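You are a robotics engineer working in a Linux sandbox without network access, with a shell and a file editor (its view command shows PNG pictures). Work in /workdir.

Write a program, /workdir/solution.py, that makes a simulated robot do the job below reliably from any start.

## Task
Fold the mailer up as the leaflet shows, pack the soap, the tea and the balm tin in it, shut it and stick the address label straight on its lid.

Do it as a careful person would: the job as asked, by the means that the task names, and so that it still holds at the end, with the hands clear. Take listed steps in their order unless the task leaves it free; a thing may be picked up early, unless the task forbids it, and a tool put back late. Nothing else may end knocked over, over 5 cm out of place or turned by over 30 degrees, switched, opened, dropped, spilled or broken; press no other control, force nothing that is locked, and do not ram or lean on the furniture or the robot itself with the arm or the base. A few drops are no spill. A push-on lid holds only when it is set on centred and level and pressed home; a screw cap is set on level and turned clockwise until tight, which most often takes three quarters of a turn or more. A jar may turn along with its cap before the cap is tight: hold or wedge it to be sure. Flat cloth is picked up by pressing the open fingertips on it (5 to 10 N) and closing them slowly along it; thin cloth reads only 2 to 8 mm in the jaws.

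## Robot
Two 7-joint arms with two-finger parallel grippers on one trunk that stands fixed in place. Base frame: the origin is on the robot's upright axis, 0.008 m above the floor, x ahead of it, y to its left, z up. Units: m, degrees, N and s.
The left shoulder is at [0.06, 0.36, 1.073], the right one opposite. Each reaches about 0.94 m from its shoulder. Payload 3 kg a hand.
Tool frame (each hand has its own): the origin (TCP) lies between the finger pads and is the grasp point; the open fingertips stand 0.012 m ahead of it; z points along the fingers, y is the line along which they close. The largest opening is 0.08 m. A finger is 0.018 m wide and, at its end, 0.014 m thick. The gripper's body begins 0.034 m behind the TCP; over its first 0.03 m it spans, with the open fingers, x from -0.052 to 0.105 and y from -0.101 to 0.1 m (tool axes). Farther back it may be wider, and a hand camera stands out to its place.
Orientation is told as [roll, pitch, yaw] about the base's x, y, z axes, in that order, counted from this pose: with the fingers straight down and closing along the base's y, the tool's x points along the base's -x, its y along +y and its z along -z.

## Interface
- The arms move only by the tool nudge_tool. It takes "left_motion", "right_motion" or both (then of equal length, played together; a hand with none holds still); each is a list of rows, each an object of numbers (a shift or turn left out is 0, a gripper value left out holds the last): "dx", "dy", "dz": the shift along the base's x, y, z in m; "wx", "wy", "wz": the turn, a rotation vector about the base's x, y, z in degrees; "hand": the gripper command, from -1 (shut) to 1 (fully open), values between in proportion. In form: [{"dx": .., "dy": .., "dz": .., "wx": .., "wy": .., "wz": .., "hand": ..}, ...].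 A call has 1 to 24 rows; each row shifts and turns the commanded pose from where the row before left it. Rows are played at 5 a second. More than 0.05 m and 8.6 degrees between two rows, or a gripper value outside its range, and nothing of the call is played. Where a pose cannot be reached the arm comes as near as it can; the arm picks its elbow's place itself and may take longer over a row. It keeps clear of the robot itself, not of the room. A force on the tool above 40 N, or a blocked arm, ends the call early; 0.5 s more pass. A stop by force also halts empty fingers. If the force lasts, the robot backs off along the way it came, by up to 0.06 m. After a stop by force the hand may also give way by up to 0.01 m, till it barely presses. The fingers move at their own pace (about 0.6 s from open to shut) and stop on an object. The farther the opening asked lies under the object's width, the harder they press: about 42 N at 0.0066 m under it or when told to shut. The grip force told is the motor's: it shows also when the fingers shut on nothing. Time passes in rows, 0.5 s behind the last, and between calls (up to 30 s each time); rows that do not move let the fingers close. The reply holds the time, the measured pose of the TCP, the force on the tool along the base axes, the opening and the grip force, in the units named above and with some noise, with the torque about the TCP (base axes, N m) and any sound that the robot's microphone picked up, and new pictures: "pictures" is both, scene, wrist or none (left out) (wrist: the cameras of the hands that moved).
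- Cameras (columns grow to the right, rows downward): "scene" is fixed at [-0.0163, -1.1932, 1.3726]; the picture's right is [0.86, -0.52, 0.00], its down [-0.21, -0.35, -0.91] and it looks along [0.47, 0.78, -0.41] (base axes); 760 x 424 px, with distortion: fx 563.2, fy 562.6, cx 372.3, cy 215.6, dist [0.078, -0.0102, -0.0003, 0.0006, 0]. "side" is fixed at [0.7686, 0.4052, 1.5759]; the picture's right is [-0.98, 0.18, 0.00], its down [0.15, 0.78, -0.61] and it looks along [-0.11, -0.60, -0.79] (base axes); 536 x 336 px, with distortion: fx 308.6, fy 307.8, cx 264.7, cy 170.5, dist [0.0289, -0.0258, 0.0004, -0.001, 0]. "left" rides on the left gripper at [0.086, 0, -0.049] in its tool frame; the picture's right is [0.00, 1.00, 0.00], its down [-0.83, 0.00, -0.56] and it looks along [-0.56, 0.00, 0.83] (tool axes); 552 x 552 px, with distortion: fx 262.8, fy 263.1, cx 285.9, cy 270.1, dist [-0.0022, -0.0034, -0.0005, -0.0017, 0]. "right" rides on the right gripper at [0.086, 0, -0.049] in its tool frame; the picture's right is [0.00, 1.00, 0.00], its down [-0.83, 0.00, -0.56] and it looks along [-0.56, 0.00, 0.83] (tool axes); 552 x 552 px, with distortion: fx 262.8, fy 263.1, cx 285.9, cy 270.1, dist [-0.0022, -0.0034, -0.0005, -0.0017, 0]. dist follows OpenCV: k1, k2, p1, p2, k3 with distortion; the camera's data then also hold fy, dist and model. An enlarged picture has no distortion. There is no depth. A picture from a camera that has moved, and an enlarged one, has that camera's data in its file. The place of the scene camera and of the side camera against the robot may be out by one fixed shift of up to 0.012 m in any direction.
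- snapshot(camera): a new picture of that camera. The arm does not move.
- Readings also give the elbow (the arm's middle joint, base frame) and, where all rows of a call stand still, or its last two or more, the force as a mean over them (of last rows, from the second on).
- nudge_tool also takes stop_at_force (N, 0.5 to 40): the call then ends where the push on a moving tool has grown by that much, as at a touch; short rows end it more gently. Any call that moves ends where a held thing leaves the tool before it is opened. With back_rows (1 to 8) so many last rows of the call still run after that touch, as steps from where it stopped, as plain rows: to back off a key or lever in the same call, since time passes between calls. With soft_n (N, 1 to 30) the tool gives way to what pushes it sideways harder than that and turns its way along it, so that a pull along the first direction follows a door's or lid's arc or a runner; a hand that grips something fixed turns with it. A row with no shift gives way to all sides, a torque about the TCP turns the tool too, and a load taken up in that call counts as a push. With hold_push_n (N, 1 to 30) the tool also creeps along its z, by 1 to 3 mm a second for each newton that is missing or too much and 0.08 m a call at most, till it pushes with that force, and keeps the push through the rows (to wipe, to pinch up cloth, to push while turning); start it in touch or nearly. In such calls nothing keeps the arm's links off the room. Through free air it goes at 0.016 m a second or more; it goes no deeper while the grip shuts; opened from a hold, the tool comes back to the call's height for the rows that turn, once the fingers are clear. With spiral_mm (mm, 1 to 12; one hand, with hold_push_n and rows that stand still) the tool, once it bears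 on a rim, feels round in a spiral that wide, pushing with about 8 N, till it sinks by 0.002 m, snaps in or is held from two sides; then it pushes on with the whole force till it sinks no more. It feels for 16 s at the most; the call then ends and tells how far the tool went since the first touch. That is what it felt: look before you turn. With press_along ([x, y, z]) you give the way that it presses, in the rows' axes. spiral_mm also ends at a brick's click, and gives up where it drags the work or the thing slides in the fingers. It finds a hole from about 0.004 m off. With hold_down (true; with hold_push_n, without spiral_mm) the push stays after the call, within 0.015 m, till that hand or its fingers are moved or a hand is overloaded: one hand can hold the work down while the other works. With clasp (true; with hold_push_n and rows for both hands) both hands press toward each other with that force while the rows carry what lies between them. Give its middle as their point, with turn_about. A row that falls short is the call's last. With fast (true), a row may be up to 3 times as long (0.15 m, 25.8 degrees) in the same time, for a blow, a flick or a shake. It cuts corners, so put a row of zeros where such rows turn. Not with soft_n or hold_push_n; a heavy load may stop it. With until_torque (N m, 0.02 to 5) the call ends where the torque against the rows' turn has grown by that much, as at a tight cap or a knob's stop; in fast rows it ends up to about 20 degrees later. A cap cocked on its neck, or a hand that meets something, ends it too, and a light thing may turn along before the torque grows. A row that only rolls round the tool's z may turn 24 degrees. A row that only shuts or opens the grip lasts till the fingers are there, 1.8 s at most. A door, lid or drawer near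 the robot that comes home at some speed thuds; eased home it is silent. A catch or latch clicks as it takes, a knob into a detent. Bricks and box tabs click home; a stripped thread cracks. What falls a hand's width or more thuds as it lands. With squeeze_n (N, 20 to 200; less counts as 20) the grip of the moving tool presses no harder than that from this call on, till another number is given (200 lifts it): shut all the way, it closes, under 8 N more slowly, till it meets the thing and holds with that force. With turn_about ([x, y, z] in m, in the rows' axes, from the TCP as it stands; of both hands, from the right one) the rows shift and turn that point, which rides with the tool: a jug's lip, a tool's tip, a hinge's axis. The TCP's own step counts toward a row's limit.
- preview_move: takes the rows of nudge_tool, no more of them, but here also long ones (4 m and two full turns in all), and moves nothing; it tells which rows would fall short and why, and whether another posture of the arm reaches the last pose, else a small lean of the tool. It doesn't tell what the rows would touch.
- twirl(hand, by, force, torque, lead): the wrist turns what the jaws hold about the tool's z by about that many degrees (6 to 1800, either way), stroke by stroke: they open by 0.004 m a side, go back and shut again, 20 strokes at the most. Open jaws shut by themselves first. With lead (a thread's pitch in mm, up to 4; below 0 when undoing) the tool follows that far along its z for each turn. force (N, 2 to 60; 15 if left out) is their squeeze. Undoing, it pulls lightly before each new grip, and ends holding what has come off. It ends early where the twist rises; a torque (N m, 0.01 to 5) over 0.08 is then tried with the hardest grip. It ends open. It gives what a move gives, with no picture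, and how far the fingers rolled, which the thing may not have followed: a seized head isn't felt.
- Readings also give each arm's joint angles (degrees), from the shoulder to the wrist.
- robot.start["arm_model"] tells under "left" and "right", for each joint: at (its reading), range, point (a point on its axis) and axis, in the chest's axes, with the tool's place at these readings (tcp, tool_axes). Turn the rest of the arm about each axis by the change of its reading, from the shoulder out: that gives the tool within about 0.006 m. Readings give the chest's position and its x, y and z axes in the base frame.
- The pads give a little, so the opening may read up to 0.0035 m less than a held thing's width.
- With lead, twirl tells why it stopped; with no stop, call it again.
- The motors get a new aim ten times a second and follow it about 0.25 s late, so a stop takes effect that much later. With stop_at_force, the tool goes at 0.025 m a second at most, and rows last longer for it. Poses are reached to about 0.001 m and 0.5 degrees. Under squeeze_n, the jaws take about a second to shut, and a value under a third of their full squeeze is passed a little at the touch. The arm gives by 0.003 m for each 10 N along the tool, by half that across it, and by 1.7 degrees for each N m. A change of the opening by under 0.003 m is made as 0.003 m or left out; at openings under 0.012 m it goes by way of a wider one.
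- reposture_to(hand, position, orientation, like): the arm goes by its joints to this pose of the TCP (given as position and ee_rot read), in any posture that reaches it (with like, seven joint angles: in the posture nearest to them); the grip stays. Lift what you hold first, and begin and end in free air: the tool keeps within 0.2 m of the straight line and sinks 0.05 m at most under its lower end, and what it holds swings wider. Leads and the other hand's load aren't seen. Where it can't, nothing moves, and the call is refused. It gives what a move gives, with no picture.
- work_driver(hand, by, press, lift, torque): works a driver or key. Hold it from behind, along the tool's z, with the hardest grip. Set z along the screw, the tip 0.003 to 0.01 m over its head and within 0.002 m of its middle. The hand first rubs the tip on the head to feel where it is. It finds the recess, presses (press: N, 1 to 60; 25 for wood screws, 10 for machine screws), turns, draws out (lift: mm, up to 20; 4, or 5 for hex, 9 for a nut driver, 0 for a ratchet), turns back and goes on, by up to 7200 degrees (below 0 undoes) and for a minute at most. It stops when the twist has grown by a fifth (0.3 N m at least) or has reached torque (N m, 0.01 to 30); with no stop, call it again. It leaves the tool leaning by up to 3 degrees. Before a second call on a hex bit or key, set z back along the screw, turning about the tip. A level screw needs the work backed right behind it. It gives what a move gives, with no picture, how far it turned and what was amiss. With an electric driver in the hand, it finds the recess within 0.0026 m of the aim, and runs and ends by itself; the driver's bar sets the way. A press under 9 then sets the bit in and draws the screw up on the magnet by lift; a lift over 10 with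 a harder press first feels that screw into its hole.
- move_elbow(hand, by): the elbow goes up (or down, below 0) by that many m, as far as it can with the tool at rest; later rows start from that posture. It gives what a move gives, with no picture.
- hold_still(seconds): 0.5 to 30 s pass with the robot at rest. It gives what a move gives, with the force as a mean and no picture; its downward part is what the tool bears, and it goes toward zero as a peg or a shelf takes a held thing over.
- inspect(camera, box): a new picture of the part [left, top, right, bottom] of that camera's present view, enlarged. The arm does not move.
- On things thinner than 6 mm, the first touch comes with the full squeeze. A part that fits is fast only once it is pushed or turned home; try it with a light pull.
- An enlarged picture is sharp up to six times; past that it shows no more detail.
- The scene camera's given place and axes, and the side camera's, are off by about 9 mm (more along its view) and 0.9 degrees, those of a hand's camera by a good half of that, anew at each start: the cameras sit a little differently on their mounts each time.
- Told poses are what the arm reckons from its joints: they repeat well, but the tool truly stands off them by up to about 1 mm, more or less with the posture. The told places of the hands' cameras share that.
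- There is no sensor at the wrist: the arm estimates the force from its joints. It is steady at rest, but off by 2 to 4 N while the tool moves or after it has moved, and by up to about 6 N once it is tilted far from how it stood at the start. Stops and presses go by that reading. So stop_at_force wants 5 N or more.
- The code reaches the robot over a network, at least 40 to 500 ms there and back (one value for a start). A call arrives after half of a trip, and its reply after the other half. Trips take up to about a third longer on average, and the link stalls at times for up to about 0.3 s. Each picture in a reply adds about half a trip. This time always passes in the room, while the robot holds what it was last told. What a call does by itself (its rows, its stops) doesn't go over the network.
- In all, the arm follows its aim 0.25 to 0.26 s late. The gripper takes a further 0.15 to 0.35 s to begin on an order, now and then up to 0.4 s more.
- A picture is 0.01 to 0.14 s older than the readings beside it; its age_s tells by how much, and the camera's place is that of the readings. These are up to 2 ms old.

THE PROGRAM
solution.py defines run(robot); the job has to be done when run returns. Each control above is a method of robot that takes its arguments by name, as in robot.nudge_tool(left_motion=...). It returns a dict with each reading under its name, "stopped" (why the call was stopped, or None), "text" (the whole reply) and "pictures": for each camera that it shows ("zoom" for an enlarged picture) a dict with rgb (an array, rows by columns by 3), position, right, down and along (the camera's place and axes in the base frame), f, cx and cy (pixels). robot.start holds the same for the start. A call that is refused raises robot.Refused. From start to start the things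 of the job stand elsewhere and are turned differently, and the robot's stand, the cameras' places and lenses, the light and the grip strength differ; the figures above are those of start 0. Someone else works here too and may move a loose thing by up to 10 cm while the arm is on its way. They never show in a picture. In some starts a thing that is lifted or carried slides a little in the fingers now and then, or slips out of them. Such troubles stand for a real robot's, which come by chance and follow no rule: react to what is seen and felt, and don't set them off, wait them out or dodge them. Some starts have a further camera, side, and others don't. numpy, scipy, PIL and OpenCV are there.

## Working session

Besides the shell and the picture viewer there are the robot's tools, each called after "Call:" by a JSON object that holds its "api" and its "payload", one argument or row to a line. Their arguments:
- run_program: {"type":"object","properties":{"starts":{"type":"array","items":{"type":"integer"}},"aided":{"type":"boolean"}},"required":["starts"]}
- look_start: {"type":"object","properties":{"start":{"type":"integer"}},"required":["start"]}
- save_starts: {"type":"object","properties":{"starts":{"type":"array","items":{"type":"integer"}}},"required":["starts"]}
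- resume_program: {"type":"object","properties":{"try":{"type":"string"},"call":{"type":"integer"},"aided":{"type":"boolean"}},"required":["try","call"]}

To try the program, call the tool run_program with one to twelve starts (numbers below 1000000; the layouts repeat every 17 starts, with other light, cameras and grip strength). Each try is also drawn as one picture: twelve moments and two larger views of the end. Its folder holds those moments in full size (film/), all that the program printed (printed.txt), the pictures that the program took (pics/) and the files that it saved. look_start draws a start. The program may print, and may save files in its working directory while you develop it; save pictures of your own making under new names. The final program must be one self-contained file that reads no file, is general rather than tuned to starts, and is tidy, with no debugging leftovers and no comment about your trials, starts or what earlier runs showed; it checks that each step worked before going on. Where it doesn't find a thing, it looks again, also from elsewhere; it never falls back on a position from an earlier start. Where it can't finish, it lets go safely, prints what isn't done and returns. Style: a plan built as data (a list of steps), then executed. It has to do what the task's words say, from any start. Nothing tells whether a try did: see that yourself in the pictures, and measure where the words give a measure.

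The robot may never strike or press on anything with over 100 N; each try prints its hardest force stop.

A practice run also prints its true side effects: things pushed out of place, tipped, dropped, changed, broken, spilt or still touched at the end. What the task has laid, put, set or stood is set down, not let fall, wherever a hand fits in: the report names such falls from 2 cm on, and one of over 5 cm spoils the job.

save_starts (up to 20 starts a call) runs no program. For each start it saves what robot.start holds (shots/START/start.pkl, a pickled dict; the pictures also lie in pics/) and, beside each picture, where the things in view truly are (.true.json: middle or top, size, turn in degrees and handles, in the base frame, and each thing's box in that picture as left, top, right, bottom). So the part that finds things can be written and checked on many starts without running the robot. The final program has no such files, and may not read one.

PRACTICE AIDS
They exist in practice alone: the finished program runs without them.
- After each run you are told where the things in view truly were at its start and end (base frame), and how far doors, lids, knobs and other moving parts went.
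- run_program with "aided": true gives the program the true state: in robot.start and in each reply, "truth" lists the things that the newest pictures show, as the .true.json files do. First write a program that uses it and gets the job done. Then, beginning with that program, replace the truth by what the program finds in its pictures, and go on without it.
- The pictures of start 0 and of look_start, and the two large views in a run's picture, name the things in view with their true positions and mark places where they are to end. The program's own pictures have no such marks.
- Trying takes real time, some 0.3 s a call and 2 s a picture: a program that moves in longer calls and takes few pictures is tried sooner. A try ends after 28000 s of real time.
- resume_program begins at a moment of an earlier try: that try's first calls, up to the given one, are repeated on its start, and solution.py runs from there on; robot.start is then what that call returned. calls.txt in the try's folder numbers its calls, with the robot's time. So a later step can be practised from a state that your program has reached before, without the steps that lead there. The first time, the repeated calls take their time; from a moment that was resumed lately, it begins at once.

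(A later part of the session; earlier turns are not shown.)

```bash
cd /workdir && cat dev/core.py
```

```text
import re
from collections import namedtuple
from contextlib import suppress
from functools import partial, reduce
from itertools import product

import cv2
import numpy as np
from scipy.spatial.transform import Rotation

HANDS = ('left', 'right')
OTHER = {'left': 'right', 'right': 'left'}
SIDE = {'left': -1, 'right': 1}
DOWNWARD = np.diag([-1.0, 1.0, -1.0])
UP = np.array([0.0, 0.0, 1.0])
TIP = 12.3
USUAL_POSTURE = (-45.0, 32.0, 68.0, 130.0, -25.0, 58.0, 55.0)

Pose = namedtuple('Pose', 'p R gap')


class Trouble(Exception):
    """A step did not come off."""


def sin(degrees):
    return np.sin(np.radians(degrees))


def cos(degrees):
    return np.cos(np.radians(degrees))


def wrap(degrees, period=360.0):
    return (degrees + period / 2) % period - period / 2


def heading(vector):
    return float(np.degrees(np.arctan2(vector[1], vector[0])))


def unit(vector):
    vector = np.asarray(vector, float)
    return vector / np.linalg.norm(vector)


def turn(rotation_vector):
    return Rotation.from_rotvec(rotation_vector, degrees=True).as_matrix()


def spin(degrees):
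    return turn(UP * degrees)


def turn_between(start, end):
    return Rotation.from_matrix(end @ start.T).as_rotvec(degrees=True)


def axes_from(z, x):
    z = unit(z)
    x = unit(np.asarray(x, float) - z * np.dot(z, x))
    return np.column_stack([x, np.cross(z, x), z])


def leaning(towards_x=0.0, towards_y=0.0):
    """Where the fingers point when the wrist leans that many degrees towards +x and +y."""
    return unit([-np.tan(np.radians(towards_x)), -np.tan(np.radians(towards_y)), -1.0])


def raised(pose, height):
    return pose._replace(p=pose.p + UP * height)


def drawn_back(pose, distance):
    return pose._replace(p=pose.p - pose.R[:, 2] * distance)


def close(pose, other, distance, angle):
    return np.linalg.norm(pose.p - other.p) < distance and np.linalg.norm(turn_between(pose.R, other.R)) < angle


def between(start, end, part):
    return Pose(start.p + (end.p - start.p) * part, turn(turn_between(start.R, end.R) * part) @ start.R, end.gap)


class Frame:
    """An origin and three axes in the base frame; the axes may be mirrored."""

    def __init__(self, origin, axes):
        self.origin, self.axes = np.asarray(origin, float), np.asarray(axes, float)

    @property
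    def yaw(self):
        return heading(self.axes[:, 0])

    def out(self, points):
        return self.origin + np.asarray(points, float) @ self.axes.T

    def into(self, points):
        return (np.asarray(points, float) - self.origin) @ self.axes

    def sub(self, origin=(0, 0, 0), x=(1, 0, 0), y=(0, 1, 0), z=(0, 0, 1)):
        return Frame(self.out(origin), self.axes @ np.column_stack([x, y, z]))

    def pose(self, point, camera, gap, fingers=(0, 0, -1), at=(0, 0, TIP), side=None):
        """The hand with its point `at` on `point`; `at` counts its y towards `side`."""
        R = axes_from(self.axes @ fingers, self.axes @ camera)
        at = np.array(at, float)
        if side is not None:
            at[1] *= np.sign(R[:, 1] @ (self.axes @ side))
        return Pose(self.out(point) - R @ at, R, gap)


class Arm:
    """The joints of one arm, from the model that the robot tells at the start."""

    def __init__(self, start, hand):
        model, chest = start['arm_model'][hand], np.array(start['chest position']) * 1000
        self.zero, self.range = np.array(model['at']), np.array(model['range'])
        self.points, self.axes = chest + np.array(model['point']) * 1000, np.array(model['axis'])
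        self.tool = Pose(chest + np.array(model['tcp']) * 1000, np.array(model['tool_axes']).T, 0)
        self.outward = 1 if hand == 'left' else -1

    def forward(self, joints):
        """The tool's pose, and a point on the axis and the axis of each joint."""
        R, shift, points, axes = np.eye(3), np.zeros(3), [], []
        for point, axis, swing in zip(self.points, self.axes, turn(self.axes * (joints - self.zero)[:, None])):
            points.append(R @ point + shift)
            axes.append(R @ axis)
            R, shift = R @ swing, shift + R @ (point - swing @ point)
        return Pose(R @ self.tool.p + shift, R @ self.tool.R, 0), np.array(points), np.array(axes)

    def jacobian(self, joints):
        tool, points, axes = self.forward(joints)
        return tool, np.hstack([np.cross(axes, (tool.p - points) / 1000), axes]).T

    def follow(self, joints, pose):
        """The joints after the smallest change that brings the tool to the pose."""
        for _ in range(2):
            tool, J = self.jacobian(joints)
            miss = np.append(np.degrees((pose.p - tool.p) / 1000), turn_between(tool.R, pose.R))
            joints = joints + J.T @ np.linalg.solve(J @ J.T + 1e-4 * np.eye(6), miss)
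        return joints

    def elbow(self, joints):
        """How many degrees the elbow is swung outward from its highest place."""
        shoulder, elbow, wrist = self.forward(joints)[1][[0, 3, 4]]
        out = unit(np.cross(UP, wrist - shoulder))
        return heading([(elbow - shoulder) @ unit(np.cross(wrist - shoulder, out)), (elbow - shoulder) @ out * self.outward])

    def swings(self, joints):
        """Each way of swinging the elbow with the tool at rest, as the postures passed."""
        pose, ways = self.forward(joints)[0], [[joints]]
        for sense in (1, -1):
            way = [joints]
            for _ in range(30):
                free = np.linalg.svd(self.jacobian(way[-1])[1])[2][-1]
                free *= sense * np.sign(self.elbow(way[-1] + free) - self.elbow(way[-1]))
                way = way + [self.follow(way[-1] + 14 * free, pose)]
                if abs(self.elbow(way[-1]) - 35) > 55 or self.room(way[-1]) < min(3, self.room(way[-2])):
                    break
                ways.append(way)
        return ways

    def room(self, joints):
        return np.min([joints - self.range[:, 0], self.range[:, 1] - joints])

    def ease(self, joints, poses):
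        """How well, in degrees, the arm keeps off a straight wrist, an upright shoulder and its stops along the poses."""
        ease = 90.0
        for pose in poses:
            joints = self.follow(joints, pose)
            ease = min(ease, joints[5], 1.5 * joints[1], 2 * self.room(joints), 70 - abs(self.elbow(joints) - 35))
        return ease


class Rig:
    """The two arms, moved by poses in millimetres."""

    def __init__(self, robot):
        self.robot, self.reply = robot, robot.start
        self.aim = {hand: self.measured(hand) for hand in HANDS}
        self.arms = {hand: Arm(robot.start, hand) for hand in HANDS}
        self.heard, self.loads = '', {}

    def measured(self, hand):
        R = Rotation.from_euler('xyz', self.reply[hand + '_ee_rot'], degrees=True).as_matrix() @ DOWNWARD
        return Pose(np.array(self.reply[hand + '_position']) * 1000, R, self.gap(hand))

    def gap(self, hand):
        return self.reply[hand + '_gripper_width'] * 1000

    def force(self, hand):
        return np.array(self.reply[hand + '_wrist_force'])

    def joints(self, hand):
        return np.array(self.reply[hand + '_joint angles'])

    def reposture(self, hand, pose, joints):
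        angles = Rotation.from_matrix(pose.R @ DOWNWARD).as_euler('xyz', degrees=True)
        try:
            self.reply = self.robot.reposture_to(hand=hand, position=(pose.p / 1000).tolist(), orientation=angles.tolist(),
                                                 like=joints.tolist())
        except self.robot.Refused:
            return False
        self.aim[hand] = (self.measured(hand) if self.reply['stopped'] else pose)._replace(gap=self.aim[hand].gap)
        return not self.reply['stopped']

    def rest(self):
        """Takes the hands up over the table and gives the arms their usual posture."""
        goals = {hand: Pose(np.array([480.0, -300 * side, 1080]), DOWNWARD, 80) for hand, side in SIDE.items()}
        with suppress(Trouble, self.robot.Refused):
            self.travel_both(goals, 1000)
        for hand, goal in goals.items():
            arm, joints = self.arms[hand], np.array(USUAL_POSTURE)
            for part in np.linspace(0.2, 1, 8):
                joints = arm.follow(joints, between(arm.forward(joints)[0], goal, part))
            self.reposture(hand, goal, joints)

    def ready_elbow(self, hand, poses):
        """Swings the elbow beforehand where the poses would cramp the arm."""
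        arm, joints = self.arms[hand], self.joints(hand)
        if arm.ease(joints, poses) < 28:
            way = max(arm.swings(joints), key=lambda way: min(arm.ease(way[-1], poses), 38) - 0.4 * len(way))
            for joints in way[:0:-2][::-1]:
                if not self.reposture(hand, self.aim[hand], joints):
                    break

    def stations(self, paths, step, swing):
        """The poses of the hands at the end of each row, both hands in step."""
        stations, last = [], {hand: self.aim[hand] for hand in paths}
        for index in range(max(map(len, paths.values()))):
            goals = {hand: path[min(index, len(path) - 1)] for hand, path in paths.items()}
            count = int(np.ceil(max(max(np.linalg.norm(goal.p - last[hand].p) / step, 1,
                                        np.linalg.norm(turn_between(last[hand].R, goal.R)) / swing)
                                    for hand, goal in goals.items()) - 1e-6))
            stations += [{hand: between(last[hand], goal, (row + 1) / count) for hand, goal in goals.items()}
                         for row in range(count)]
            last = goals
        return stations

    def row_to(self, hand, pose):
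        """One row from the present aim to the pose, rounded as the robot rounds it."""
        aim = self.aim[hand]
        shift, twist = np.round(pose.p - aim.p, 1), np.round(turn_between(aim.R, pose.R), 1)
        self.aim[hand] = Pose(aim.p + shift, turn(twist) @ aim.R, pose.gap)
        values = [*(shift / 1000), *twist, np.clip(pose.gap / 40 - 1, -1, 1)]
        return dict(zip(('dx', 'dy', 'dz', 'wx', 'wy', 'wz', 'hand'), map(float, values)))

    def move(self, paths, step=30.0, swing=8.0, snags=0, free=False, **options):
        """Plays the paths; tells whether an asked-for touch ended them.

        A flap slipping out from between the jaws ends a call but not the move, and so do up to `snags` jolts.
        """
        stations = self.stations({hand: [path] if isinstance(path, Pose) else path for hand, path in paths.items()}, step, swing)
        for _ in range(len(stations) // 24 + 8):
            hands = list(stations[0])
            for hand in hands if free else ():
                self.ready_elbow(hand, [station[hand] for station in stations[:24]])
            rows = {hand + '_motion': [self.row_to(hand, station[hand]) for station in stations[:24]] for hand in hands}
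            self.reply, asked = self.robot.nudge_tool(**rows, **options), dict(self.aim)
            self.heard += self.reply['text']
            reason = self.reply['stopped'] or ''
            jolted, row = reason and 'left the tool' not in reason, re.search(r'row (\d+)', reason)
            astray = HANDS if jolted else [hand for hand in hands if reason or f'{hand} hand out of reach' in self.reply['text']]
            for hand in astray:
                self.aim[hand] = self.measured(hand)._replace(gap=asked[hand].gap)
                if not reason and not close(asked[hand], self.aim[hand], 25, 15):
                    raise Trouble(f'the {hand} arm cannot reach')
            if jolted and 'stop_at_force' in options:
                return True
            snags -= bool(jolted)
            if snags < 0 or reason and not row:
                raise Trouble(reason)
            stations = stations[min(int(row.group(1)), len(stations)) - 1 if row else 24:]
            if not stations:
                return False
            if astray:
                stations = self.stations({hand: [station.get(hand, asked[hand]) for station in stations] for hand in {*hands, *astray}}, step, swing)
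        raise Trouble('a move kept being stopped')

    def grip(self, hand, gap, **options):
        self.move({hand: [self.aim[hand]._replace(gap=gap)] * 2}, **options)

    def bear(self, hand, pose, way, lag, reach=6.0):
        """Pushes along `way` from the pose till the arm gives by `lag` (about 2 N a millimetre).

        Tells how far past the pose it met something, or None where it met nothing within `reach`.
        """
        depth = lag
        for _ in range(12):
            self.move({hand: pose._replace(p=pose.p + way * depth)}, step=4)
            met = (self.measured(hand).p - pose.p) @ way
            if abs(depth - met - lag) < 0.6:
                return met
            if met > reach:
                break
            depth = met + lag
        return None

    def way_over(self, hand, goal, height):
        """Up to the height, across with the wrist turning the way that its range allows, and down."""
        arm, start, parts, ways = self.arms[hand], self.aim[hand], [], []
        for pose in (start, goal):
            axis = np.cross(-UP, pose.R[:, 2])
            tilt = axis / max(np.linalg.norm(axis), 1e-9) * np.degrees(np.arccos(np.clip(-pose.R[2, 2], -1, 1)))
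            parts.append((np.array([*pose.p[:2], max(pose.p[2], height)]), tilt, heading(-(turn(-tilt) @ pose.R)[:, 0])))
        (place0, tilt0, twist0), (place1, tilt1, twist1) = parts
        short = wrap(twist1 - twist0)
        for twist in (short, short - np.copysign(360, short)):
            path = [start._replace(p=place0), *(
                Pose(place0 + (place1 - place0) * part, turn(tilt0 + (tilt1 - tilt0) * part) @ spin(twist0 + twist * part) @ DOWNWARD, goal.gap)
                for part in (1 / 3, 2 / 3, 1)), goal]
            wrist = reduce(arm.follow, [station[hand] for station in self.stations({hand: path}, 60, 20)], self.joints(hand))[6]
            ways.append((abs(wrist - arm.range[6].mean()), path))
            if ways[-1][0] < 160:
                break
        return min(ways, key=lambda way: way[0])[1]

    def travel(self, hand, goal, height, ahead=()):
        self.move({hand: self.way_over(hand, goal, height)}, free=True)
        self.ready_elbow(hand, [station[hand] for station in self.stations({hand: [goal, *ahead]}, 40, 12)])

    def travel_both(self, goals, height):
        self.move({hand: self.way_over(hand, goal, height) for hand, goal in goals.items()}, step=40, free=True)
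        self.aim.update({hand: self.measured(hand)._replace(gap=aim.gap) for hand, aim in self.aim.items() if not close(aim, self.measured(hand), 3, 2)})
```

```bash
cd /workdir && cat dev/sight.py dev/bench.py
```

```text
# The flat blank, with u to its right and v towards its lid from the middle of its base.
# For each panel: the panel that it hangs on, a point on that crease, and its corners at u > 0.
MIDDLE_PANELS = {
    'front wall': ('base', (0, -52.5), [(100, -52.5), (100, -106.4)]),
    'back wall': ('base', (0, 52.5), [(100, 52.5), (100, 107.3)]),
    'lid': ('back wall', (0, 107.3), [(92.3, 107.3), (92.3, 209.1)]),
    'tuck flap': ('lid', (0, 209.1), [(87, 209.1), (87, 238), (81, 250), (72, 255.4), (62, 257)]),
}
SIDE_PANELS = {
    'front ear': ('front wall', (100, 0), [(100, -55), (147.3, -56), (147.3, -89), (122, -103), (100, -104)]),
    'back ear': ('back wall', (100, 0), [(100, 55), (147.3, 56), (147.3, 89), (122, 103), (100, 104)]),
    'wing': ('lid', (92.3, 0), [(92.3, 108), (108, 116), (120, 127), (137, 152), (137, 185), (92.3, 201.5)]),
    'outer wall': ('base', (103.3, 0), [(103.3, -52.5), (158.3, -52.5), (158.3, 52.5), (103.3, 52.5)]),
    'wall top': ('{} outer wall', (158.3, 0), [(158.3, -49.5), (165.1, -49), (165.1, 49), (158.3, 49.5)]),
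    'inner wall': ('{} wall top', (165.1, 0), [(165.1, -48.7), (216.7, -45.8), (216.7, 45.8), (165.1, 48.7)]),
}
PANELS = {name: (parent, np.append(crease, 0.0), np.vstack([corners, np.multiply(corners, (-1, 1))]))
          for name, (parent, crease, corners) in MIDDLE_PANELS.items()}
PANELS.update({f'{hand} {name}': (parent.format(hand), np.append(crease, 0.0) * side, np.multiply(corners, (side, 1)))
               for hand, side in SIDE.items() for name, (parent, crease, corners) in SIDE_PANELS.items()})
MAP_CORNER, MAP_CELL, MAP_SHAPE = np.array([100.0, -920.0]), 4.0, (240, 420)


def slab(length, width, bottom, top):
    return np.array([(x * length / 2, y * width / 2, z) for x in (-1, 1) for y in (-1, 1) for z in (bottom, top)])


def drum(radius, bottom, top):
    return np.array([(radius * cos(angle), radius * sin(angle), z) for angle in range(0, 360, 15) for z in (bottom, top)])


def tipped(frame, angle):
    """The mailer's frame when its front is lifted and its back crease stays on the table."""
    return frame.sub((0, 52.5, 0), y=(0, cos(angle), -sin(angle)), z=(0, sin(angle), cos(angle))).sub((0, -52.5, 0))


def mailer_faces(folds, eye):
    """The face that each panel shows to the eye."""
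    base = tipped(Frame(UP * 1.5, np.eye(3)), folds['base'])
    places, faces = {'base': base}, [base.out(slab(206.6, 105, 1.5, 1.5)[::2])]
    for name, (parent, crease, corners) in PANELS.items():
        fold = turn(np.sign([crease[1], -crease[0], 0]) * folds[name])
        place = places[name] = places[parent].sub(crease - fold @ crease, *fold.T)
        faces.append(place.out(np.insert(corners, 2, 1.5 * np.tanh(place.into(eye)[2] / 5), axis=1)))
    return faces


def map_cells(height):
    cells = MAP_CORNER + MAP_CELL * np.moveaxis(np.indices(MAP_SHAPE), 0, -1)
    return np.dstack([cells, np.full(MAP_SHAPE, height)])


def painted(shape, outlines):
    """A mask with the convex hulls of the outlines (as column, row) filled."""
    mask = np.zeros(shape, np.uint8)
    for outline in outlines:
        cv2.fillConvexPoly(mask, cv2.convexHull(np.int32(np.clip(outline, -5000, 5000) * 8)), 1, shift=3)
    return mask


def sampled(image, pixels):
    return cv2.remap(image, np.float32(pixels), None, cv2.INTER_LINEAR)


def disc(radius):
    return cv2.getStructuringElement(cv2.MORPH_ELLIPSE, (2 * radius + 1,) * 2)


class View:
    """One picture of a hand's camera, split into how much each pixel has of each colour of the job."""

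    def __init__(self, picture, mount):
        self.focal, self.centre = np.array([picture['f'], picture.get('fy', picture['f'])]), np.array([picture['cx'], picture['cy']])
        self.told = Frame(np.array(picture['position']) * 1000, np.column_stack([picture[key] for key in ('right', 'down', 'along')]))
        self.mount = mount
        lens = np.vstack([np.column_stack([np.diag(self.focal), self.centre]), UP])
        rgb = cv2.undistort(np.float32(picture['rgb']), lens, np.array(picture.get('dist', np.zeros(5))))
        self.rgb = cv2.GaussianBlur(rgb, (0, 0), 0.8)
        red, green, blue = cv2.split(np.log(self.rgb + 8))
        warm, sallow = red - green, green - blue
        rays = (np.dstack(np.indices(warm.shape)[::-1]) - self.centre) / self.focal
        fingers = (rays[..., 1] > 0.33) & (np.abs(rays[..., 0]) > 0.35) & (np.abs(rays[..., 0]) < 0.25 + rays[..., 1] * 1.2)
        self.clear = cv2.erode(np.float32(~fingers & (rays[..., 1] < 0.75) & (rgb.max(axis=2) > 0)), disc(3))
        wood = (warm > 0.1) & (warm < 0.35) & (sallow > 0.2) & (self.clear > 0)
        yellow = cv2.GaussianBlur(sallow - 1.5 * warm, (0, 0), 1)
        yellow -= np.median(yellow[wood]) if wood.any() else 0
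        tints = {'green': np.minimum((0.15 - warm) / 0.4, sallow / 0.2),
                 'blue': (0.15 - sallow) / 0.35,
                 'yellow': np.minimum(np.minimum(yellow / 0.13, (warm + 0.04) / 0.08), sallow / 0.3),
                 'red': np.minimum(-yellow / 0.4, warm / 0.3),
                 'white': (blue - np.median(blue[wood] if wood.any() else blue) + 0.4) / 1.1,
                 'wood': np.minimum(np.minimum(warm / 0.16, (sallow - 0.08) / 0.22), (0.5 - warm) / 0.2)}
        self.tints = {name: np.clip(tint, 0, 1) for name, tint in tints.items()}

    def camera(self):
        return Frame(self.told.out(self.mount[:3]), self.told.axes @ turn(self.mount[3:]))

    def project(self, points):
        rays = self.camera().into(points)
        return rays[..., :2] / np.maximum(rays[..., 2:], 1) * self.focal + self.centre

    def from_above(self, tint, height):
        """A map of the tint on that level, from -1 to 1, with 0 where this view does not reach."""
        return sampled((2 * self.tints[tint] - 1) * self.clear, self.project(map_cells(height)))


class Thing:
    """Something of one tint, made of convex solids, whose state holds its place, its yaw and its other measures."""

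    def __init__(self, tint, solids, level, symmetry=360, **state):
        self.tint, self.solids, self.level, self.symmetry = tint, solids, level, symmetry
        self.state = {'x': 550.0, 'y': 0.0, 'z': 0.0, 'yaw': 0.0, **state}

    @property
    def frame(self):
        return Frame([self.state[key] for key in 'xyz'], spin(self.state['yaw']))

    def corners(self, view):
        frame = self.frame
        return [frame.out(solid) for solid in self.solids(self.state, frame.into(view.told.origin))]

    def search(self, views, allowed, span=180):
        """Puts the thing on the allowed map cell, and at the yaw, where its outline suits the views best."""
        level, start, best = self.state['z'] + self.level, self.state['yaw'], (-np.inf,)
        maps = [view.from_above(self.tint, level) for view in views]
        for self.state['yaw'] in start + np.arange(-min(span, self.symmetry / 2), min(span, self.symmetry / 2), 7.5):
            score = 0
            for view, tint in zip(views, maps):
                eye = view.told.origin
                shades = [(eye + (solid - eye) * (eye[2] - level) / np.maximum(eye[2] - solid[:, 2:], 60)
                           - self.frame.origin)[:, 1::-1] / MAP_CELL for solid in self.corners(view)]
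                half = int(min(np.abs(np.vstack(shades)).max() + 6, 90))
                inside = painted((2 * half + 1,) * 2, [shade + half for shade in shades])
                rim = cv2.dilate(inside, disc(4)) - inside
                score = score + cv2.filter2D(tint, -1, inside / max(inside.sum(), 1) - rim / max(rim.sum(), 1), borderType=cv2.BORDER_CONSTANT)
            score = np.where(allowed, score, -99)
            cell = np.unravel_index(score.argmax(), MAP_SHAPE)
            best = max(best, (score[cell], *(MAP_CORNER + MAP_CELL * np.array(cell)), wrap(self.state['yaw'])))
        self.state.update(zip(('x', 'y', 'yaw'), best[1:]))

    def choose(self, views, options):
        """Takes on the measures that suit the views best (in doubt, the ones listed earlier) and tells their index."""
        tint, clear, covers = np.hstack([2 * view.tints[self.tint] - 1 for view in views]), np.hstack([view.clear for view in views]), []
        for option in options:
            self.state.update(option)
            covers.append(clear * np.hstack([painted(view.clear.shape, map(view.project, self.corners(view))) for view in views]))
        gains = [np.sum((cover - covers[0]) * tint - 0.5 * np.abs(cover - covers[0])) - 2 * rank for rank, cover in enumerate(covers)]
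        self.state.update(options[np.argmax(gains)])
        return np.argmax(gains)

    def showing(self, views):
        """How much of its outline holds its tint, in the view that shows it best."""
        covers = [painted(view.clear.shape, map(view.project, self.corners(view))) for view in views]
        return max(np.sum(view.tints[self.tint] * cover) / max(cover.sum(), 1) for view, cover in zip(views, covers))

    def edges(self, view, reach):
        """Points of the outline (as weights of the corners), their normals, and where the tint ends along these."""
        outlines = [view.project(solid) for solid in self.corners(view)]
        pixels, weights, normals, first = np.vstack(outlines), [], [], 0
        pick = np.eye(len(pixels))
        for outline in outlines:
            hull = first + cv2.convexHull(np.float32(outline), returnPoints=False).ravel()
            first += len(outline)
            for a, b in zip(hull, np.roll(hull, -1)):
                along = pixels[b] - pixels[a]
                count = int(np.clip(np.linalg.norm(along) / 4, 1, 150))
                for part in (np.arange(count) + 0.5) / count:
                    weights.append(pick[a] * (1 - part) + pick[b] * part)
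                    normals.append(unit((along[1] + 1e-9, -along[0])))
        weights, normals, offsets = np.array(weights), np.array(normals), np.arange(-reach - 4, reach + 3.1, 0.5)
        lines = (weights @ pixels)[:, None] + normals[:, None] * offsets[:, None]
        covered = sampled(np.float32(painted(view.clear.shape, outlines)), lines[:, (offsets >= 2) & (offsets <= 4)])
        shown = (covered.max(axis=1) < 0.3) & (sampled(view.clear, lines[:, np.abs(offsets) <= 4]).min(axis=1) > 0.9)
        tint = sampled(view.tints[self.tint], lines) - 0.5
        ends = (tint[:, 3:-4] > 0) & (tint[:, 4:-3] <= 0) & (tint[:, :-7] - tint[:, 7:] > 0.35)
        nearest = 3 + np.where(ends, np.abs(offsets[3:-4] + 0.25), np.inf).argmin(axis=1)
        found = np.flatnonzero(shown & ends.any(axis=1))
        contrast, spots = np.sum(np.gradient(sampled(view.rgb, lines), axis=1) ** 2, axis=2) ** 1.5 + 1e-6, offsets[nearest] + 0.25
        for _ in range(3):
            pull = contrast * np.exp(-((offsets - spots[:, None]) / 1.8) ** 2)
            spots = pull @ offsets / pull.sum(axis=1)
        return weights[found], normals[found], (weights @ pixels + normals * spots[:, None])[found], shown.sum()

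    def fit(self, views, doubts, mounts=(), reaches=(10, 7, 4, 2)):
        """Adjusts the measures named in `doubts`, and the mounts, to the views. Tells the share of the outline that was found."""
        mount_doubt = np.tile([5, 5, 5, 0.5, 0.5, 0.5], len(mounts))
        prior = np.array([0, *(self.state[name] for name in doubts), *0 * mount_doubt])
        scale = np.array([0.7, *doubts.values(), *mount_doubt])
        values = np.concatenate([prior[:1 + len(doubts)], *mounts])

        def misses(values):
            self.state.update(zip(doubts, values[1:]))
            for mount, part in zip(mounts, values[1 + len(doubts):].reshape(-1, 6)):
                mount[:] = part
            return np.concatenate([((weights @ view.project(np.vstack(self.corners(view))) - spots) * normals).sum(axis=1) + values[0]
                                   for view, (weights, normals, spots, _) in zip(views, edges)])

        for reach in reaches:
            edges = [self.edges(view, reach) for view in views]
            miss = misses(values)
            slopes = np.column_stack([(misses(values + step) - miss) / 0.01 for step in np.diag(scale * 0.01)])
            change = np.zeros(len(values))
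            for _ in range(6):
                trust = 0.3 / (1 + ((miss + slopes @ change) / (0.25 * reach)) ** 2)
                change = np.linalg.solve(slopes.T * trust @ slopes + np.eye(len(values)), (prior - values) / scale - slopes.T * trust @ miss)
            values = values + change * scale
            miss = misses(values)
        return (np.abs(miss) < 1.5).sum() / max(sum(edge[3] for edge in edges), 12)


Good = namedtuple('Good', 'tint solid width place lean')
GOODS = {'soap': Good('yellow', slab(75, 49, 2, 21), 50, -49, 8),
         'tea': Good('blue', slab(75, 42, 0, 22), 42, 53, -8),
         'balm tin': Good('red', drum(24, 13, 21), 48, 4, 0)}
LABEL_HEIGHT = 75

# The room that each stage of the work takes round the mailer, as discs (u, v, radius): high up, and close to the table.
FLAT_ROOM = [(0, -150, 125), (-100, -150, 110), (160, 0, 85), (0, 150, 150), (0, 300, 125)]
FLAT_FLOOR = [(0, -160, 55), (-100, -160, 50), (0, 290, 60), (0, 385, 45), (0, 52, 225)]
BOX_ROOM = [(side * u, v, radius) for side in (-1, 1) for u, v, radius in ((275, -15, 100), (150, -30, 120), (60, 90, 100), (190, 90, 75))]
BOX_FLOOR = [(side * u, v, radius) for side in (-1, 1) for u, v, radius in ((165, 60, 60), (165, -60, 60), (240, -15, 45), (300, -15, 45))]
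TURNING_ROOM = [(0, 0, 250)]
EDGE_ROOM = [(-40, -170, 110), (160, 0, 85), (0, 150, 150)]
HAND_ROOM = [(0, 75, 38), (0, -75, 38), (-90, 0, 30), (40, 0, 25)]


def eye_pose(place, target, slant, roll=0.0):
    """The open hand with its camera on the place, turned towards the target and `slant` degrees off straight down."""
    place = np.array([np.clip(place[0], 320, 640), *place[1:]])
    R = spin(heading(target - place)) @ turn((0, 34 - slant, 0)) @ DOWNWARD @ turn(np.array([sin(34), 0, -cos(34)]) * roll)
    return Pose(place - R @ (86, 0, -49), R, 80)


def apart(points, point):
    return np.linalg.norm(np.asarray(points)[..., :2] - np.asarray(point)[..., :2], axis=-1)


def lack(have, need):
    return np.maximum(need - have, 0)


def cheapest(cells, cost):
    return cells[np.unravel_index(cost.argmin(), cost.shape)]


class Bench:
    """What is known of the table and the things on it, and the looks that tell it."""

    def __init__(self, rig):
        self.rig, self.mounts = rig, {hand: np.zeros(6) for hand in HANDS}
        self.mailer = Thing('green', mailer_faces, 3, z=740.0, **dict.fromkeys(['base', *PANELS], 0.0))
        self.things = {name: Thing(good.tint, lambda *_, good=good: [good.solid], 20, 180 if good.lean else 1) for name, good in GOODS.items()}
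        self.things['label'] = Thing('white', lambda *_: [slab(85, 60, LABEL_HEIGHT, LABEL_HEIGHT)[::2]], LABEL_HEIGHT, 180)
        self.loose, self.views = {'base'}, []
        self.table = self.cells = self.inland = self.clearance = self.turning_spot = self.edge_spot = self.flat_spot = self.box_spot = None

    @property
    def height(self):
        return self.mailer.state['z']

    @property
    def lid_angle(self):
        """How far the lid leans forward from upright."""
        return self.mailer.state['back wall'] + self.mailer.state['lid'] - 90

    def view(self, hand):
        return View(self.rig.robot.snapshot(camera=hand)['pictures'][hand], self.mounts[hand])

    def watch(self, target, back=100, aside=290, above=310, slant=40, roll=0):
        """Takes both hands clear, to either side of the target, and looks at it."""
        target = np.array([*target[:2], self.height])
        self.rig.travel_both({hand: eye_pose(target + (-back, -side * aside, above), target, slant, side * roll)
                              for hand, side in SIDE.items()}, self.height + 130)
        return [self.view(hand) for hand in HANDS]

    def overview(self):
        places = {hand: np.array([320, -30 - 350 * side, 1170]) for hand, side in SIDE.items()}
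        self.rig.travel_both({hand: eye_pose(place, place + (400, 80 * SIDE[hand], 0), 34) for hand, place in places.items()}, self.height + 260)
        return [self.view(hand) for hand in HANDS]

    def close_views(self):
        middle = self.mailer.frame.out((0, 50, 0))
        return self.watch(middle, 170, 200, 380, 26, -45) + self.watch(middle, 30, 310, 320, 44)

    def find_table(self, views):
        """The table's frame lies on its front edge, with x pointing inland."""
        self.cells = map_cells(self.height)
        wood = np.sign(sum(np.maximum(view.from_above('wood', self.height), view.from_above('green', self.height)) for view in views))
        ahead, best = (self.cells[..., 0] < 720) & (np.abs(self.cells[..., 1] + 120) < 450), (-np.inf,)
        for yaw in np.arange(-20, 20.1, 0.5):
            beyond = np.histogram((self.cells @ spin(yaw))[ahead, 0], range(0, 900, 2), weights=wood[ahead])[0][::-1].cumsum()[::-1]
            best = max(best, (beyond.max(), 2.0 * beyond.argmax() / cos(yaw), yaw))
        edge = Thing('wood', lambda *_: [slab(100, 800, -25, 0) + (50, -120, 0)], 0, x=best[1], z=self.height, yaw=best[2])
        edge.fit(views, {'x': 10, 'yaw': 2})
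        self.table = edge.frame
        depth, across, _ = np.moveaxis(self.table.into(self.cells), -1, 0)
        band = (depth > 20) & (depth < 250)
        sums = np.histogram(across[band], range(-1000, 801, 4), weights=wood[band] - 0.1)[0].cumsum()
        right_end, left_end = -1000 + 4 * sums[:200].argmin(), 4 * sums[250:].argmax()
        self.inland = np.min([depth, across - right_end, left_end - across, 560 - depth], axis=0)

    def find_obstacles(self, views):
        """Whatever shows as bare wood in no view, and is none of the job's things, stands in the way."""
        bare = np.max([view.from_above('wood', self.height) for view in views], axis=0) > 0.2
        known = [solid for thing in (self.mailer, *map(self.things.get, GOODS)) for solid in thing.corners(views[0])]
        known = cv2.dilate(painted(MAP_SHAPE, [(solid[:, :2] - MAP_CORNER)[:, ::-1] / MAP_CELL for solid in known]), disc(4))
        feeder = self.things['label'].frame.out(slab(150, 135, 0, 0) + (32, 0, 0))
        blocked = cv2.morphologyEx(np.uint8(~bare & (known == 0) & (self.inland > 10)), cv2.MORPH_OPEN, disc(4))
        blocked |= painted(MAP_SHAPE, [(feeder[:, :2] - MAP_CORNER)[:, ::-1] / MAP_CELL])
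        self.clearance = MAP_CELL * (cv2.distanceTransform(1 - blocked, cv2.DIST_L2, 5) - cv2.distanceTransform(blocked, cv2.DIST_L2, 5))

    def crowding(self, places, yaw, room):
        """By how many millimetres, in all, the discs of the room would run into obstacles."""
        total = 0
        for u, v, radius in room:
            index = np.int32(np.clip(((places + spin(yaw) @ (u, v, 0))[..., :2] - MAP_CORNER) / MAP_CELL + 0.5, 0, np.subtract(MAP_SHAPE, 1)))
            total = total + lack(self.clearance[index[..., 0], index[..., 1]], radius)
        return total

    def choose_spots(self):
        """Where the blank is turned, where it lies across the table's edge, where its walls go up and where the box is finished."""
        cells, yaw, depth = self.cells, self.table.yaw, self.table.into(self.cells)[..., 0]
        cost = 6 * self.crowding(cells, yaw - 90, BOX_ROOM) + 9 * lack(self.inland, 85) + apart(cells, (560, 0))
        self.box_spot = Frame(cheapest(cells, cost), spin(yaw - 90))
        cost = 6 * self.crowding(cells, yaw, TURNING_ROOM) + 2 * lack(depth, 190) + 9 * lack(self.inland, 110) + apart(cells, self.box_spot.origin)
        self.turning_spot = Frame(cheapest(cells, cost), spin(yaw))
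        cost = 6 * self.crowding(cells, yaw, FLAT_ROOM) + 9 * lack(depth, 78) + apart(cells, (490, -70))
        self.flat_spot = Frame(cheapest(cells, cost), spin(yaw))
        cost = 6 * self.crowding(cells, yaw, EDGE_ROOM) + 50 * lack(2, np.abs(depth - 78)) + np.abs(cells[..., 1] + 75)
        self.edge_spot = Frame(cheapest(cells, cost), spin(yaw))

    def intrusion(self, places):
        """By how many millimetres a good on these places would lie in the way of the folding."""
        way = np.linspace(self.mailer.frame.out((0, 50, 0)), self.turning_spot.origin, 6)
        discs = [(middle, 238) for middle in way] + [(middle, 222) for middle in np.linspace(way[-1], self.edge_spot.out((0, 50, 0)), 4)]
        discs += [(spot.out((u, v, 0)), radius) for spot, floor in ((self.flat_spot, FLAT_FLOOR), (self.box_spot, BOX_FLOOR)) for u, v, radius in floor]
        return np.max([lack(np.abs(self.box_spot.into(places)[..., 0]), 255), *(lack(apart(places, middle), radius + 45) for middle, radius in discs)], axis=0)

    def jostling(self, name, places):
        return sum(lack(apart(places, self.things[other].frame.origin), 110) for other in GOODS if other != name)

    def parking_place(self, name, hand):
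        cells, reach = self.cells, apart(self.cells, self.rig.arms[hand].points[0])
        faults = self.intrusion(cells) + self.jostling(name, cells) + 2 * lack(self.inland, 55) + lack(reach, 330) + lack(720, reach)
        faults += self.crowding(cells, self.table.yaw, [(0, 0, 65), (0, 85, 35), (0, -85, 35), (-90, 0, 35)])
        return cheapest(cells, 20 * faults + apart(cells, self.things[name].frame.origin))

    def settle(self, name, views, radius):
        """Looks for a thing in the views, within the radius of where it was; tells whether it is there."""
        thing = self.things[name]
        before = dict(thing.state)
        thing.search(views, (self.inland > 0) & (apart(self.cells, thing.frame.origin) < radius))
        found = thing.fit(views, {'x': 10, 'y': 10, 'yaw': 8}) > 0.45
        thing.state = {**thing.state, 'yaw': wrap(thing.state['yaw'], 180)} if found else before
        return found

    def find(self, name, views):
        """Finds a thing in the views, or else from other places."""
        for attempt in range(3):
            if self.settle(name, views, np.inf):
                return
            views = self.overview() + self.watch((600, (1 - attempt) * 200 - 100), 200, 240, 400, 34)
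        raise Trouble(f'the {name} is nowhere to be seen')

    def read_folds(self, folds, guesses):
        """Fits the mailer to the last views from each guess on and keeps the best; tells the share of the outline that was found."""
        mailer, place, readings, shares = self.mailer, {'x': 15, 'y': 15, 'yaw': 6}, [], []
        for guess in guesses:
            mailer.state.update(guess)
            mailer.fit(self.views, place, reaches=(10, 6))
            for name, (lowest, usual) in folds.items():
                mailer.choose(self.views, [{name: guess[name] + change} for change in sorted(range(-102, 103, 6), key=abs)
                                           if not change or min(0, lowest) <= guess[name] + change <= usual + 18])
            shares.append(mailer.fit(self.views, {**place, **dict.fromkeys(sorted(self.loose), 4)}))
            readings.append(dict(mailer.state))
        return shares[mailer.choose(self.views, readings)]

    def look(self, folds=None):
        """Takes the hands clear and finds the mailer again. Each of the folds must stand at its lowest angle or more."""
        folds, mailer = folds or {}, self.mailer
        expected = {**mailer.state, **{name: usual for name, (_, usual) in folds.items()}}
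        guesses = [expected, dict(mailer.state)] if folds else [expected]
        self.loose |= set(folds)
        for attempt in range(4):
            middle = mailer.frame.out((0, 50 * cos(expected['back wall']), 0))
            if attempt < 2:
                self.views = self.watch(middle) if expected['lid'] < 80 else self.watch(middle, 100, 300, 220, 52)
            else:
                self.views = self.overview() + self.watch(middle, 60, 280, 380, 36)
            share = self.read_folds(folds, guesses)
            if share < 0.55:
                mailer.state.update(guesses[attempt % len(guesses)])
                mailer.search(self.views, (self.inland > 0) & (apart(self.cells, mailer.frame.origin) < 200 * (1 + attempt)), 60 * (1 + attempt))
                share = self.read_folds(folds, [{**guess, **{key: mailer.state[key] for key in ('x', 'y', 'yaw')}} for guess in guesses])
            if share >= 0.55:
                amiss = [name for name, (lowest, _) in folds.items() if mailer.state[name] < lowest]
                if amiss:
                    raise Trouble(', '.join(f'the {name} stands at {mailer.state[name]:.0f} degrees' for name in amiss))
                return mailer.frame
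        mailer.state.update(guesses[-1])
        raise Trouble('the mailer is not to be made out')

    def fix(self, angles):
        """Takes these folds as staying at these angles."""
        self.mailer.state.update(angles)
        self.loose -= set(angles)
```

```bash
cd /workdir && cat dev/dbg.py mk.py tools/brief.sh tools/sec.sh tools/exp.sh; cat /tmp/retry.py; ls; ls -d tries/* 2>/dev/null | tail -15
```

```text
# ---------------------------------------------------------------- development helpers
np.set_printoptions(precision=1, suppress=True, linewidth=200)
import time,traceback,pickle,base64,zlib,builtins; T0=time.time()
SH={'right inner wall':'RI','right wall top':'RT','right outer wall':'RO','left inner wall':'LI','left wall top':'LT','left outer wall':'LO','right front ear':'RFe','left front ear':'LFe','right back ear':'RBe','left back ear':'LBe','front wall':'F','back wall':'B','lid':'Lid','tuck flap':'Tk','left lid wing':'LW','right lid wing':'RW','left wing':'LW','right wing':'RW','base':'t'}
def log(*a):
    with open('log.txt','a') as fh: builtins.print(*a,file=fh)
def print(*a): t=' '.join(map(str,a)); log('!!',t); t[:3] in('Not','The') and builtins.print(t[:40])
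class Spy:
    def __init__(s,robot,saved):
        s.r=robot; s.start={**saved.get('start',{}),**robot.start}; s.Refused=robot.Refused; s.T=saved.get('T',{}); s.n=saved.get('n',0); s.seen={}; s.note(robot.start); s.bench=None; s.pics=[]
    def note(s,r):
        new={t['name']:t for t in r.get('truth') or []}; s.T.update(new)
        for wall in('front','back'):
            for sd in('left','right'):
                e=new.get(f'mailer {sd} {wall} ear'); k=f'mailer {wall} wall'
                if e and k not in new and 'mailer' in s.T and 'axis' in e:
                    a=np.array(e['axis']); a=a*np.sign(a[2]+1e-9); y=s.T['mailer']['yaw']
                    if a[2]>.3: s.T[k]={'moves':1,'now':np.degrees(np.arctan2(a[2],(a@(-sin(y),cos(y),0))*(1 if wall=='back' else -1)))}
    def folds(s): return {SH[k[7:]]:round(x['now']) for k,x in s.T.items() if 'moves' in x and k[7:] in SH}
    def off(s):
        if 'mailer' not in s.T: return ''
        M=s.bench.mailer.frame; m=s.T['mailer']; q=M.into(np.array(m['centre'])*1000); return f"{q[0]:.0f},{q[1]:.0f} {wrap(m['yaw']-M.yaw):.0f} t{m['tilt']}"
    def __getattr__(s,name):
        def f(**k):
            if s.n>2500 or time.time()-T0>3000: raise SystemExit('watchdog')
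            r=getattr(s.r,name)(**k); s.n+=1; s.note(r)
            if name=='snapshot': s.pics=s.pics[-1:]+list(r['pictures'].values()); return r
            tag='/'.join([x.name for x in traceback.extract_stack()[4:-1] if x.name not in('move','run','<module>','carry_out','_carry','_look','<listcomp>')][-2:])
            with open('joints.txt','a') as fh: builtins.print(s.n,name[:5],'|'.join(' '.join(f'{a:4.0f}' for a in r[h+'_joint angles']) for h in HANDS),tag,file=fh)
            now={k:v for k,v in s.folds().items() if abs(v-s.seen.get(k,0))>2}; s.seen.update(now)
            F='|'.join(','.join(f'{x:.0f}' for x in np.array(r[h+'_wrist_force'])@s.bench.mailer.frame.axes) if np.linalg.norm(r[h+'_wrist_force'])>5 else '' for h in HANDS)
            ex=' | '.join(l for l in r['text'].split('\n') if name=='nudge_tool' and not l.startswith(('left_','right_','time_s','chest')) and 'joints allow' not in l and 'stops so far' not in l)[:110]
            if now or ex or len(F)>1 or 'grip' in tag: log(f' {s.n} {tag}',' '.join(f'{k}={v}' for k,v in sorted(now.items())),'|'+s.off()+'|'+F,*([f"g{r[h+'_gripper_width']*1000:.1f}" for h in HANDS if h+'_motion' in k] if 'grip' in tag or 'roll' in tag else []),'>>'+ex if ex else '')
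            return r
        return f
def dump(views,things,name):
    ims=[]
    for p,v in zip(SPY.pics[-len(views):],views[-2:]):
        im=np.ascontiguousarray(p['rgb'][...,::-1])
        for t in things:
            for x in t.corners(v): cv2.polylines(im,[cv2.convexHull(np.int32(v.project(x).clip(-5000,5000)*8))],True,(255,0,255),1,cv2.LINE_AA,3)
        ims.append(im[100:440,50:510])
    cv2.imwrite(f'{name}_{SPY.n:03d}.jpg',np.hstack(ims))
_fit=Thing.fit
def _f(self,views,*a,**k): self.share=_fit(self,views,*a,**k); self.views=views; return self.share
Thing.fit=_f
_l=Bench.look
def _look(self,*a,**k):
    try: return _l(self,*a,**k)
    finally:
        m=self.mailer; T=SPY.folds()
        if hasattr(m,'views'): log(f' {SPY.n} LOOK {m.share:.2f} off {SPY.off()}',' '.join(f"{SH[n]}={m.state[n]:.0f}"+(f"({T[SH[n]]})" if abs(T.get(SH[n],m.state[n])-m.state[n])>2.5 else '') for n in sorted(self.loose))); dump(m.views,[m],'look')
Bench.look=_look
_s=Bench.settle
def _settle(self,name,views,*a,**k):
    r=_s(self,name,views,*a,**k); t=self.things[name]; x=SPY.T.get(name.replace('label','address label'))
    if a==(120,) and (not r or x and np.linalg.norm(np.array(x['centre'][:2])*1000-t.frame.origin[:2])<8): return r
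    log(f' {SPY.n} SETTLE {name} {r} {t.share:.2f}',t.frame.origin[:2].round(),*([np.array(x['centre'][:2])*1000-t.frame.origin[:2]] if x else [])); dump(views,[t],'settle'); return r
Bench.settle=_settle
_kc=keep_clear
def keep_clear(rig,bench): bench.views and _kc(rig,bench)
_sl=sight_label
def sight_label(rig,bench,hand):
    def fit(t,views,*a,**k):
        r=_fit(t,views,*a,**k); x=SPY.T.get('address label'); log(' HELD LABEL',round(r,2),{k:round(float(t.state[k]),1) for k in('aside','ahead','skew','droop')},(np.array(x['centre'])*1000-rig.aim[hand].p)@rig.aim[hand].R if x else ''); dump(views,[t],'held'); return r
    Thing.fit=fit
    try: return _sl(rig,bench,hand)
    finally: Thing.fit=_f
_cl=check_label
def _check(bench):
    def fit(t,views,*a,**k):
        r=_fit(t,views,*a,**k); L=label_place(bench); log(' LABEL',round(r,2),L.into(t.frame.out((0,0,LABEL_HEIGHT))),round(wrap(t.frame.yaw-L.yaw),1)); dump(views,[t],'label'); return r
    Thing.fit=fit
    try: _cl(bench)
    finally: Thing.fit=_f
PLAN[-1]=PLAN[-1]._replace(check=_check)
_c=carry_out
def carry_out(rig,bench,step):
    i=FIRST+PLAN.index(step); SPY.bench=bench
    if SAVED.get('bench'):
        B=SAVED.pop('bench'); bench.mailer.state=B.pop('mailer')
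        for n,x in B.pop('things').items(): bench.things[n].state=x
        for k,v in B.items(): setattr(bench,k,Frame(*v) if isinstance(v,tuple) else v)
        bench.cells=map_cells(bench.height)
        if SAVED.get('skip'): step=step._replace(action=lambda *a:None)
    B={k:(v.origin,v.axes) if isinstance(v,Frame) else v.astype('f2').astype('f4') if k in('inland','clearance') and v is not None else v for k,v in vars(bench).items() if k not in('rig','cells','views')}
    B.update(mailer=bench.mailer.state,things={n:t.state for n,t in bench.things.items()})
    pickle.dump({'bench':B,'n':SPY.n,'T':SPY.T,'start':{'arm_model':SPY.start['arm_model']}},open(f'state_{i:02d}.pkl','wb'))
    if i>=LAST: print('stopped before',i,'call',SPY.n); return False
    log(f'== {i} {step.title} (call {SPY.n})'); r=_c(rig,bench,step)
    if i==0 and r: log('table',bench.table.origin,round(bench.table.yaw,1),'box',bench.box_spot.origin[:2],'turn',bench.turning_spot.origin[:2],'flat',bench.flat_spot.origin[:2],'edge',bench.edge_spot.origin[:2])
    return r
_r=run
def run(robot):
    global SPY,PLAN
    SPY=Spy(robot,SAVED); PLAN=PLAN[FIRST:]; _r(SPY)
#!/usr/bin/env python3
"""mk.py [last step] | mk.py RUN step [last]  (resume; prints the call) | mk.py final"""
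import sys,pickle,zlib,base64,py_compile,os
os.chdir('/workdir'); a=sys.argv[1:]
s=''.join(open(f'dev/{n}.py').read() for n in('core','sight','bench','steps'))
if a!=['final']:
    s+=open('dev/dbg.py').read(); first,saved=0,{}
    if a and 'start' in a[0]:
        first,*call=map(int,a[1].split('@')); saved=pickle.load(open(f'runs/{a[0]}/state_{first:02d}.pkl','rb')); saved.update({'n':call[0],'skip':1} if call else {}); print('resume',a[0],'call',saved['n']); a=a[2:]
    s+=f"FIRST,LAST={first},{a[0] if a else 99}\nSAVED=pickle.loads(zlib.decompress(base64.b64decode({base64.b64encode(zlib.compress(pickle.dumps(saved)))})))\n"
open('solution.py','w').write(s); py_compile.compile('solution.py',doraise=True)
#!/bin/bash
# brief.sh RUNPREFIX : last step reached, troubles
for d in /workdir/runs/$1*; do echo "# $(basename $d): $(grep '^==' $d/log.txt | tail -1) | $(grep '^table' $d/log.txt)"; grep -n '^!!\|LABEL\|>>stop\|out of reach' $d/log.txt | grep -v 'Not done\|left the tool' | sed 's/(the readings.*//; s/the force on the tool passed its limit/F/' | cut -c1-190 | head -${2:-8}; done
#!/bin/bash
# sec.sh RUN from to : log lines by call number, only those that say something
awk -v a=$2 -v b=$3 '{if($1+0>0)n=$1+0} n>=a&&n<=b' /workdir/runs/$1/log.txt | grep "=\|>>\|!!\|SETTLE\|LABEL\|${4:-@@@}" | sed 's/(the readings.*//; s/the force on the tool/F/; s/; the commanded.*//; s/passed its limit//; s/, approached as far as the arm can: row [0-9]*//' | cut -c1-150
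#!/bin/bash
# exp.sh RUN step@call < code defining exp(rig,bench): runs only that function from the moment
cd /workdir; s=${2%@*}; ./mk.py $1 $2 $((s+1)); cat >> solution.py
cat >> solution.py <<EOT

def zoom(cam,box,name):
    cv2.imwrite(name+'.png',SPY.r.inspect(camera=cam,box=box)['pictures']['zoom']['rgb'][...,::-1])
def zoom_at(cam,point,half,name):
    p=SPY.r.snapshot(camera=cam)['pictures'][cam]; c=View(p,np.zeros(6)).project(np.array(point,float)); h,w=p['rgb'].shape[:2]
    zoom(cam,[int(max(0,c[0]-half)),int(max(0,c[1]-half)),int(min(w,c[0]+half)),int(min(h,c[1]+half))],name)
SAVED.pop('skip',0); PLAN[$s]=PLAN[$s]._replace(action=lambda rig,bench,*a: exp(rig,bench),folds=None,check=None,locks=False)
EOT
def exp(rig,bench):
    if hasattr(bench,'once'): raise SystemExit
    bench.once=1
    bench.fix({'right outer wall': 52, 'right wall top': 32, 'right inner wall': 70})
    try: bench.look(UPRIGHT)
    except Trouble as t: log(t)
    lock_first_side(rig,bench,'right'); bench.look(UPRIGHT)
__pycache__
dev
mk.py
pics
runs
shots
solution.py
start0
tools
```

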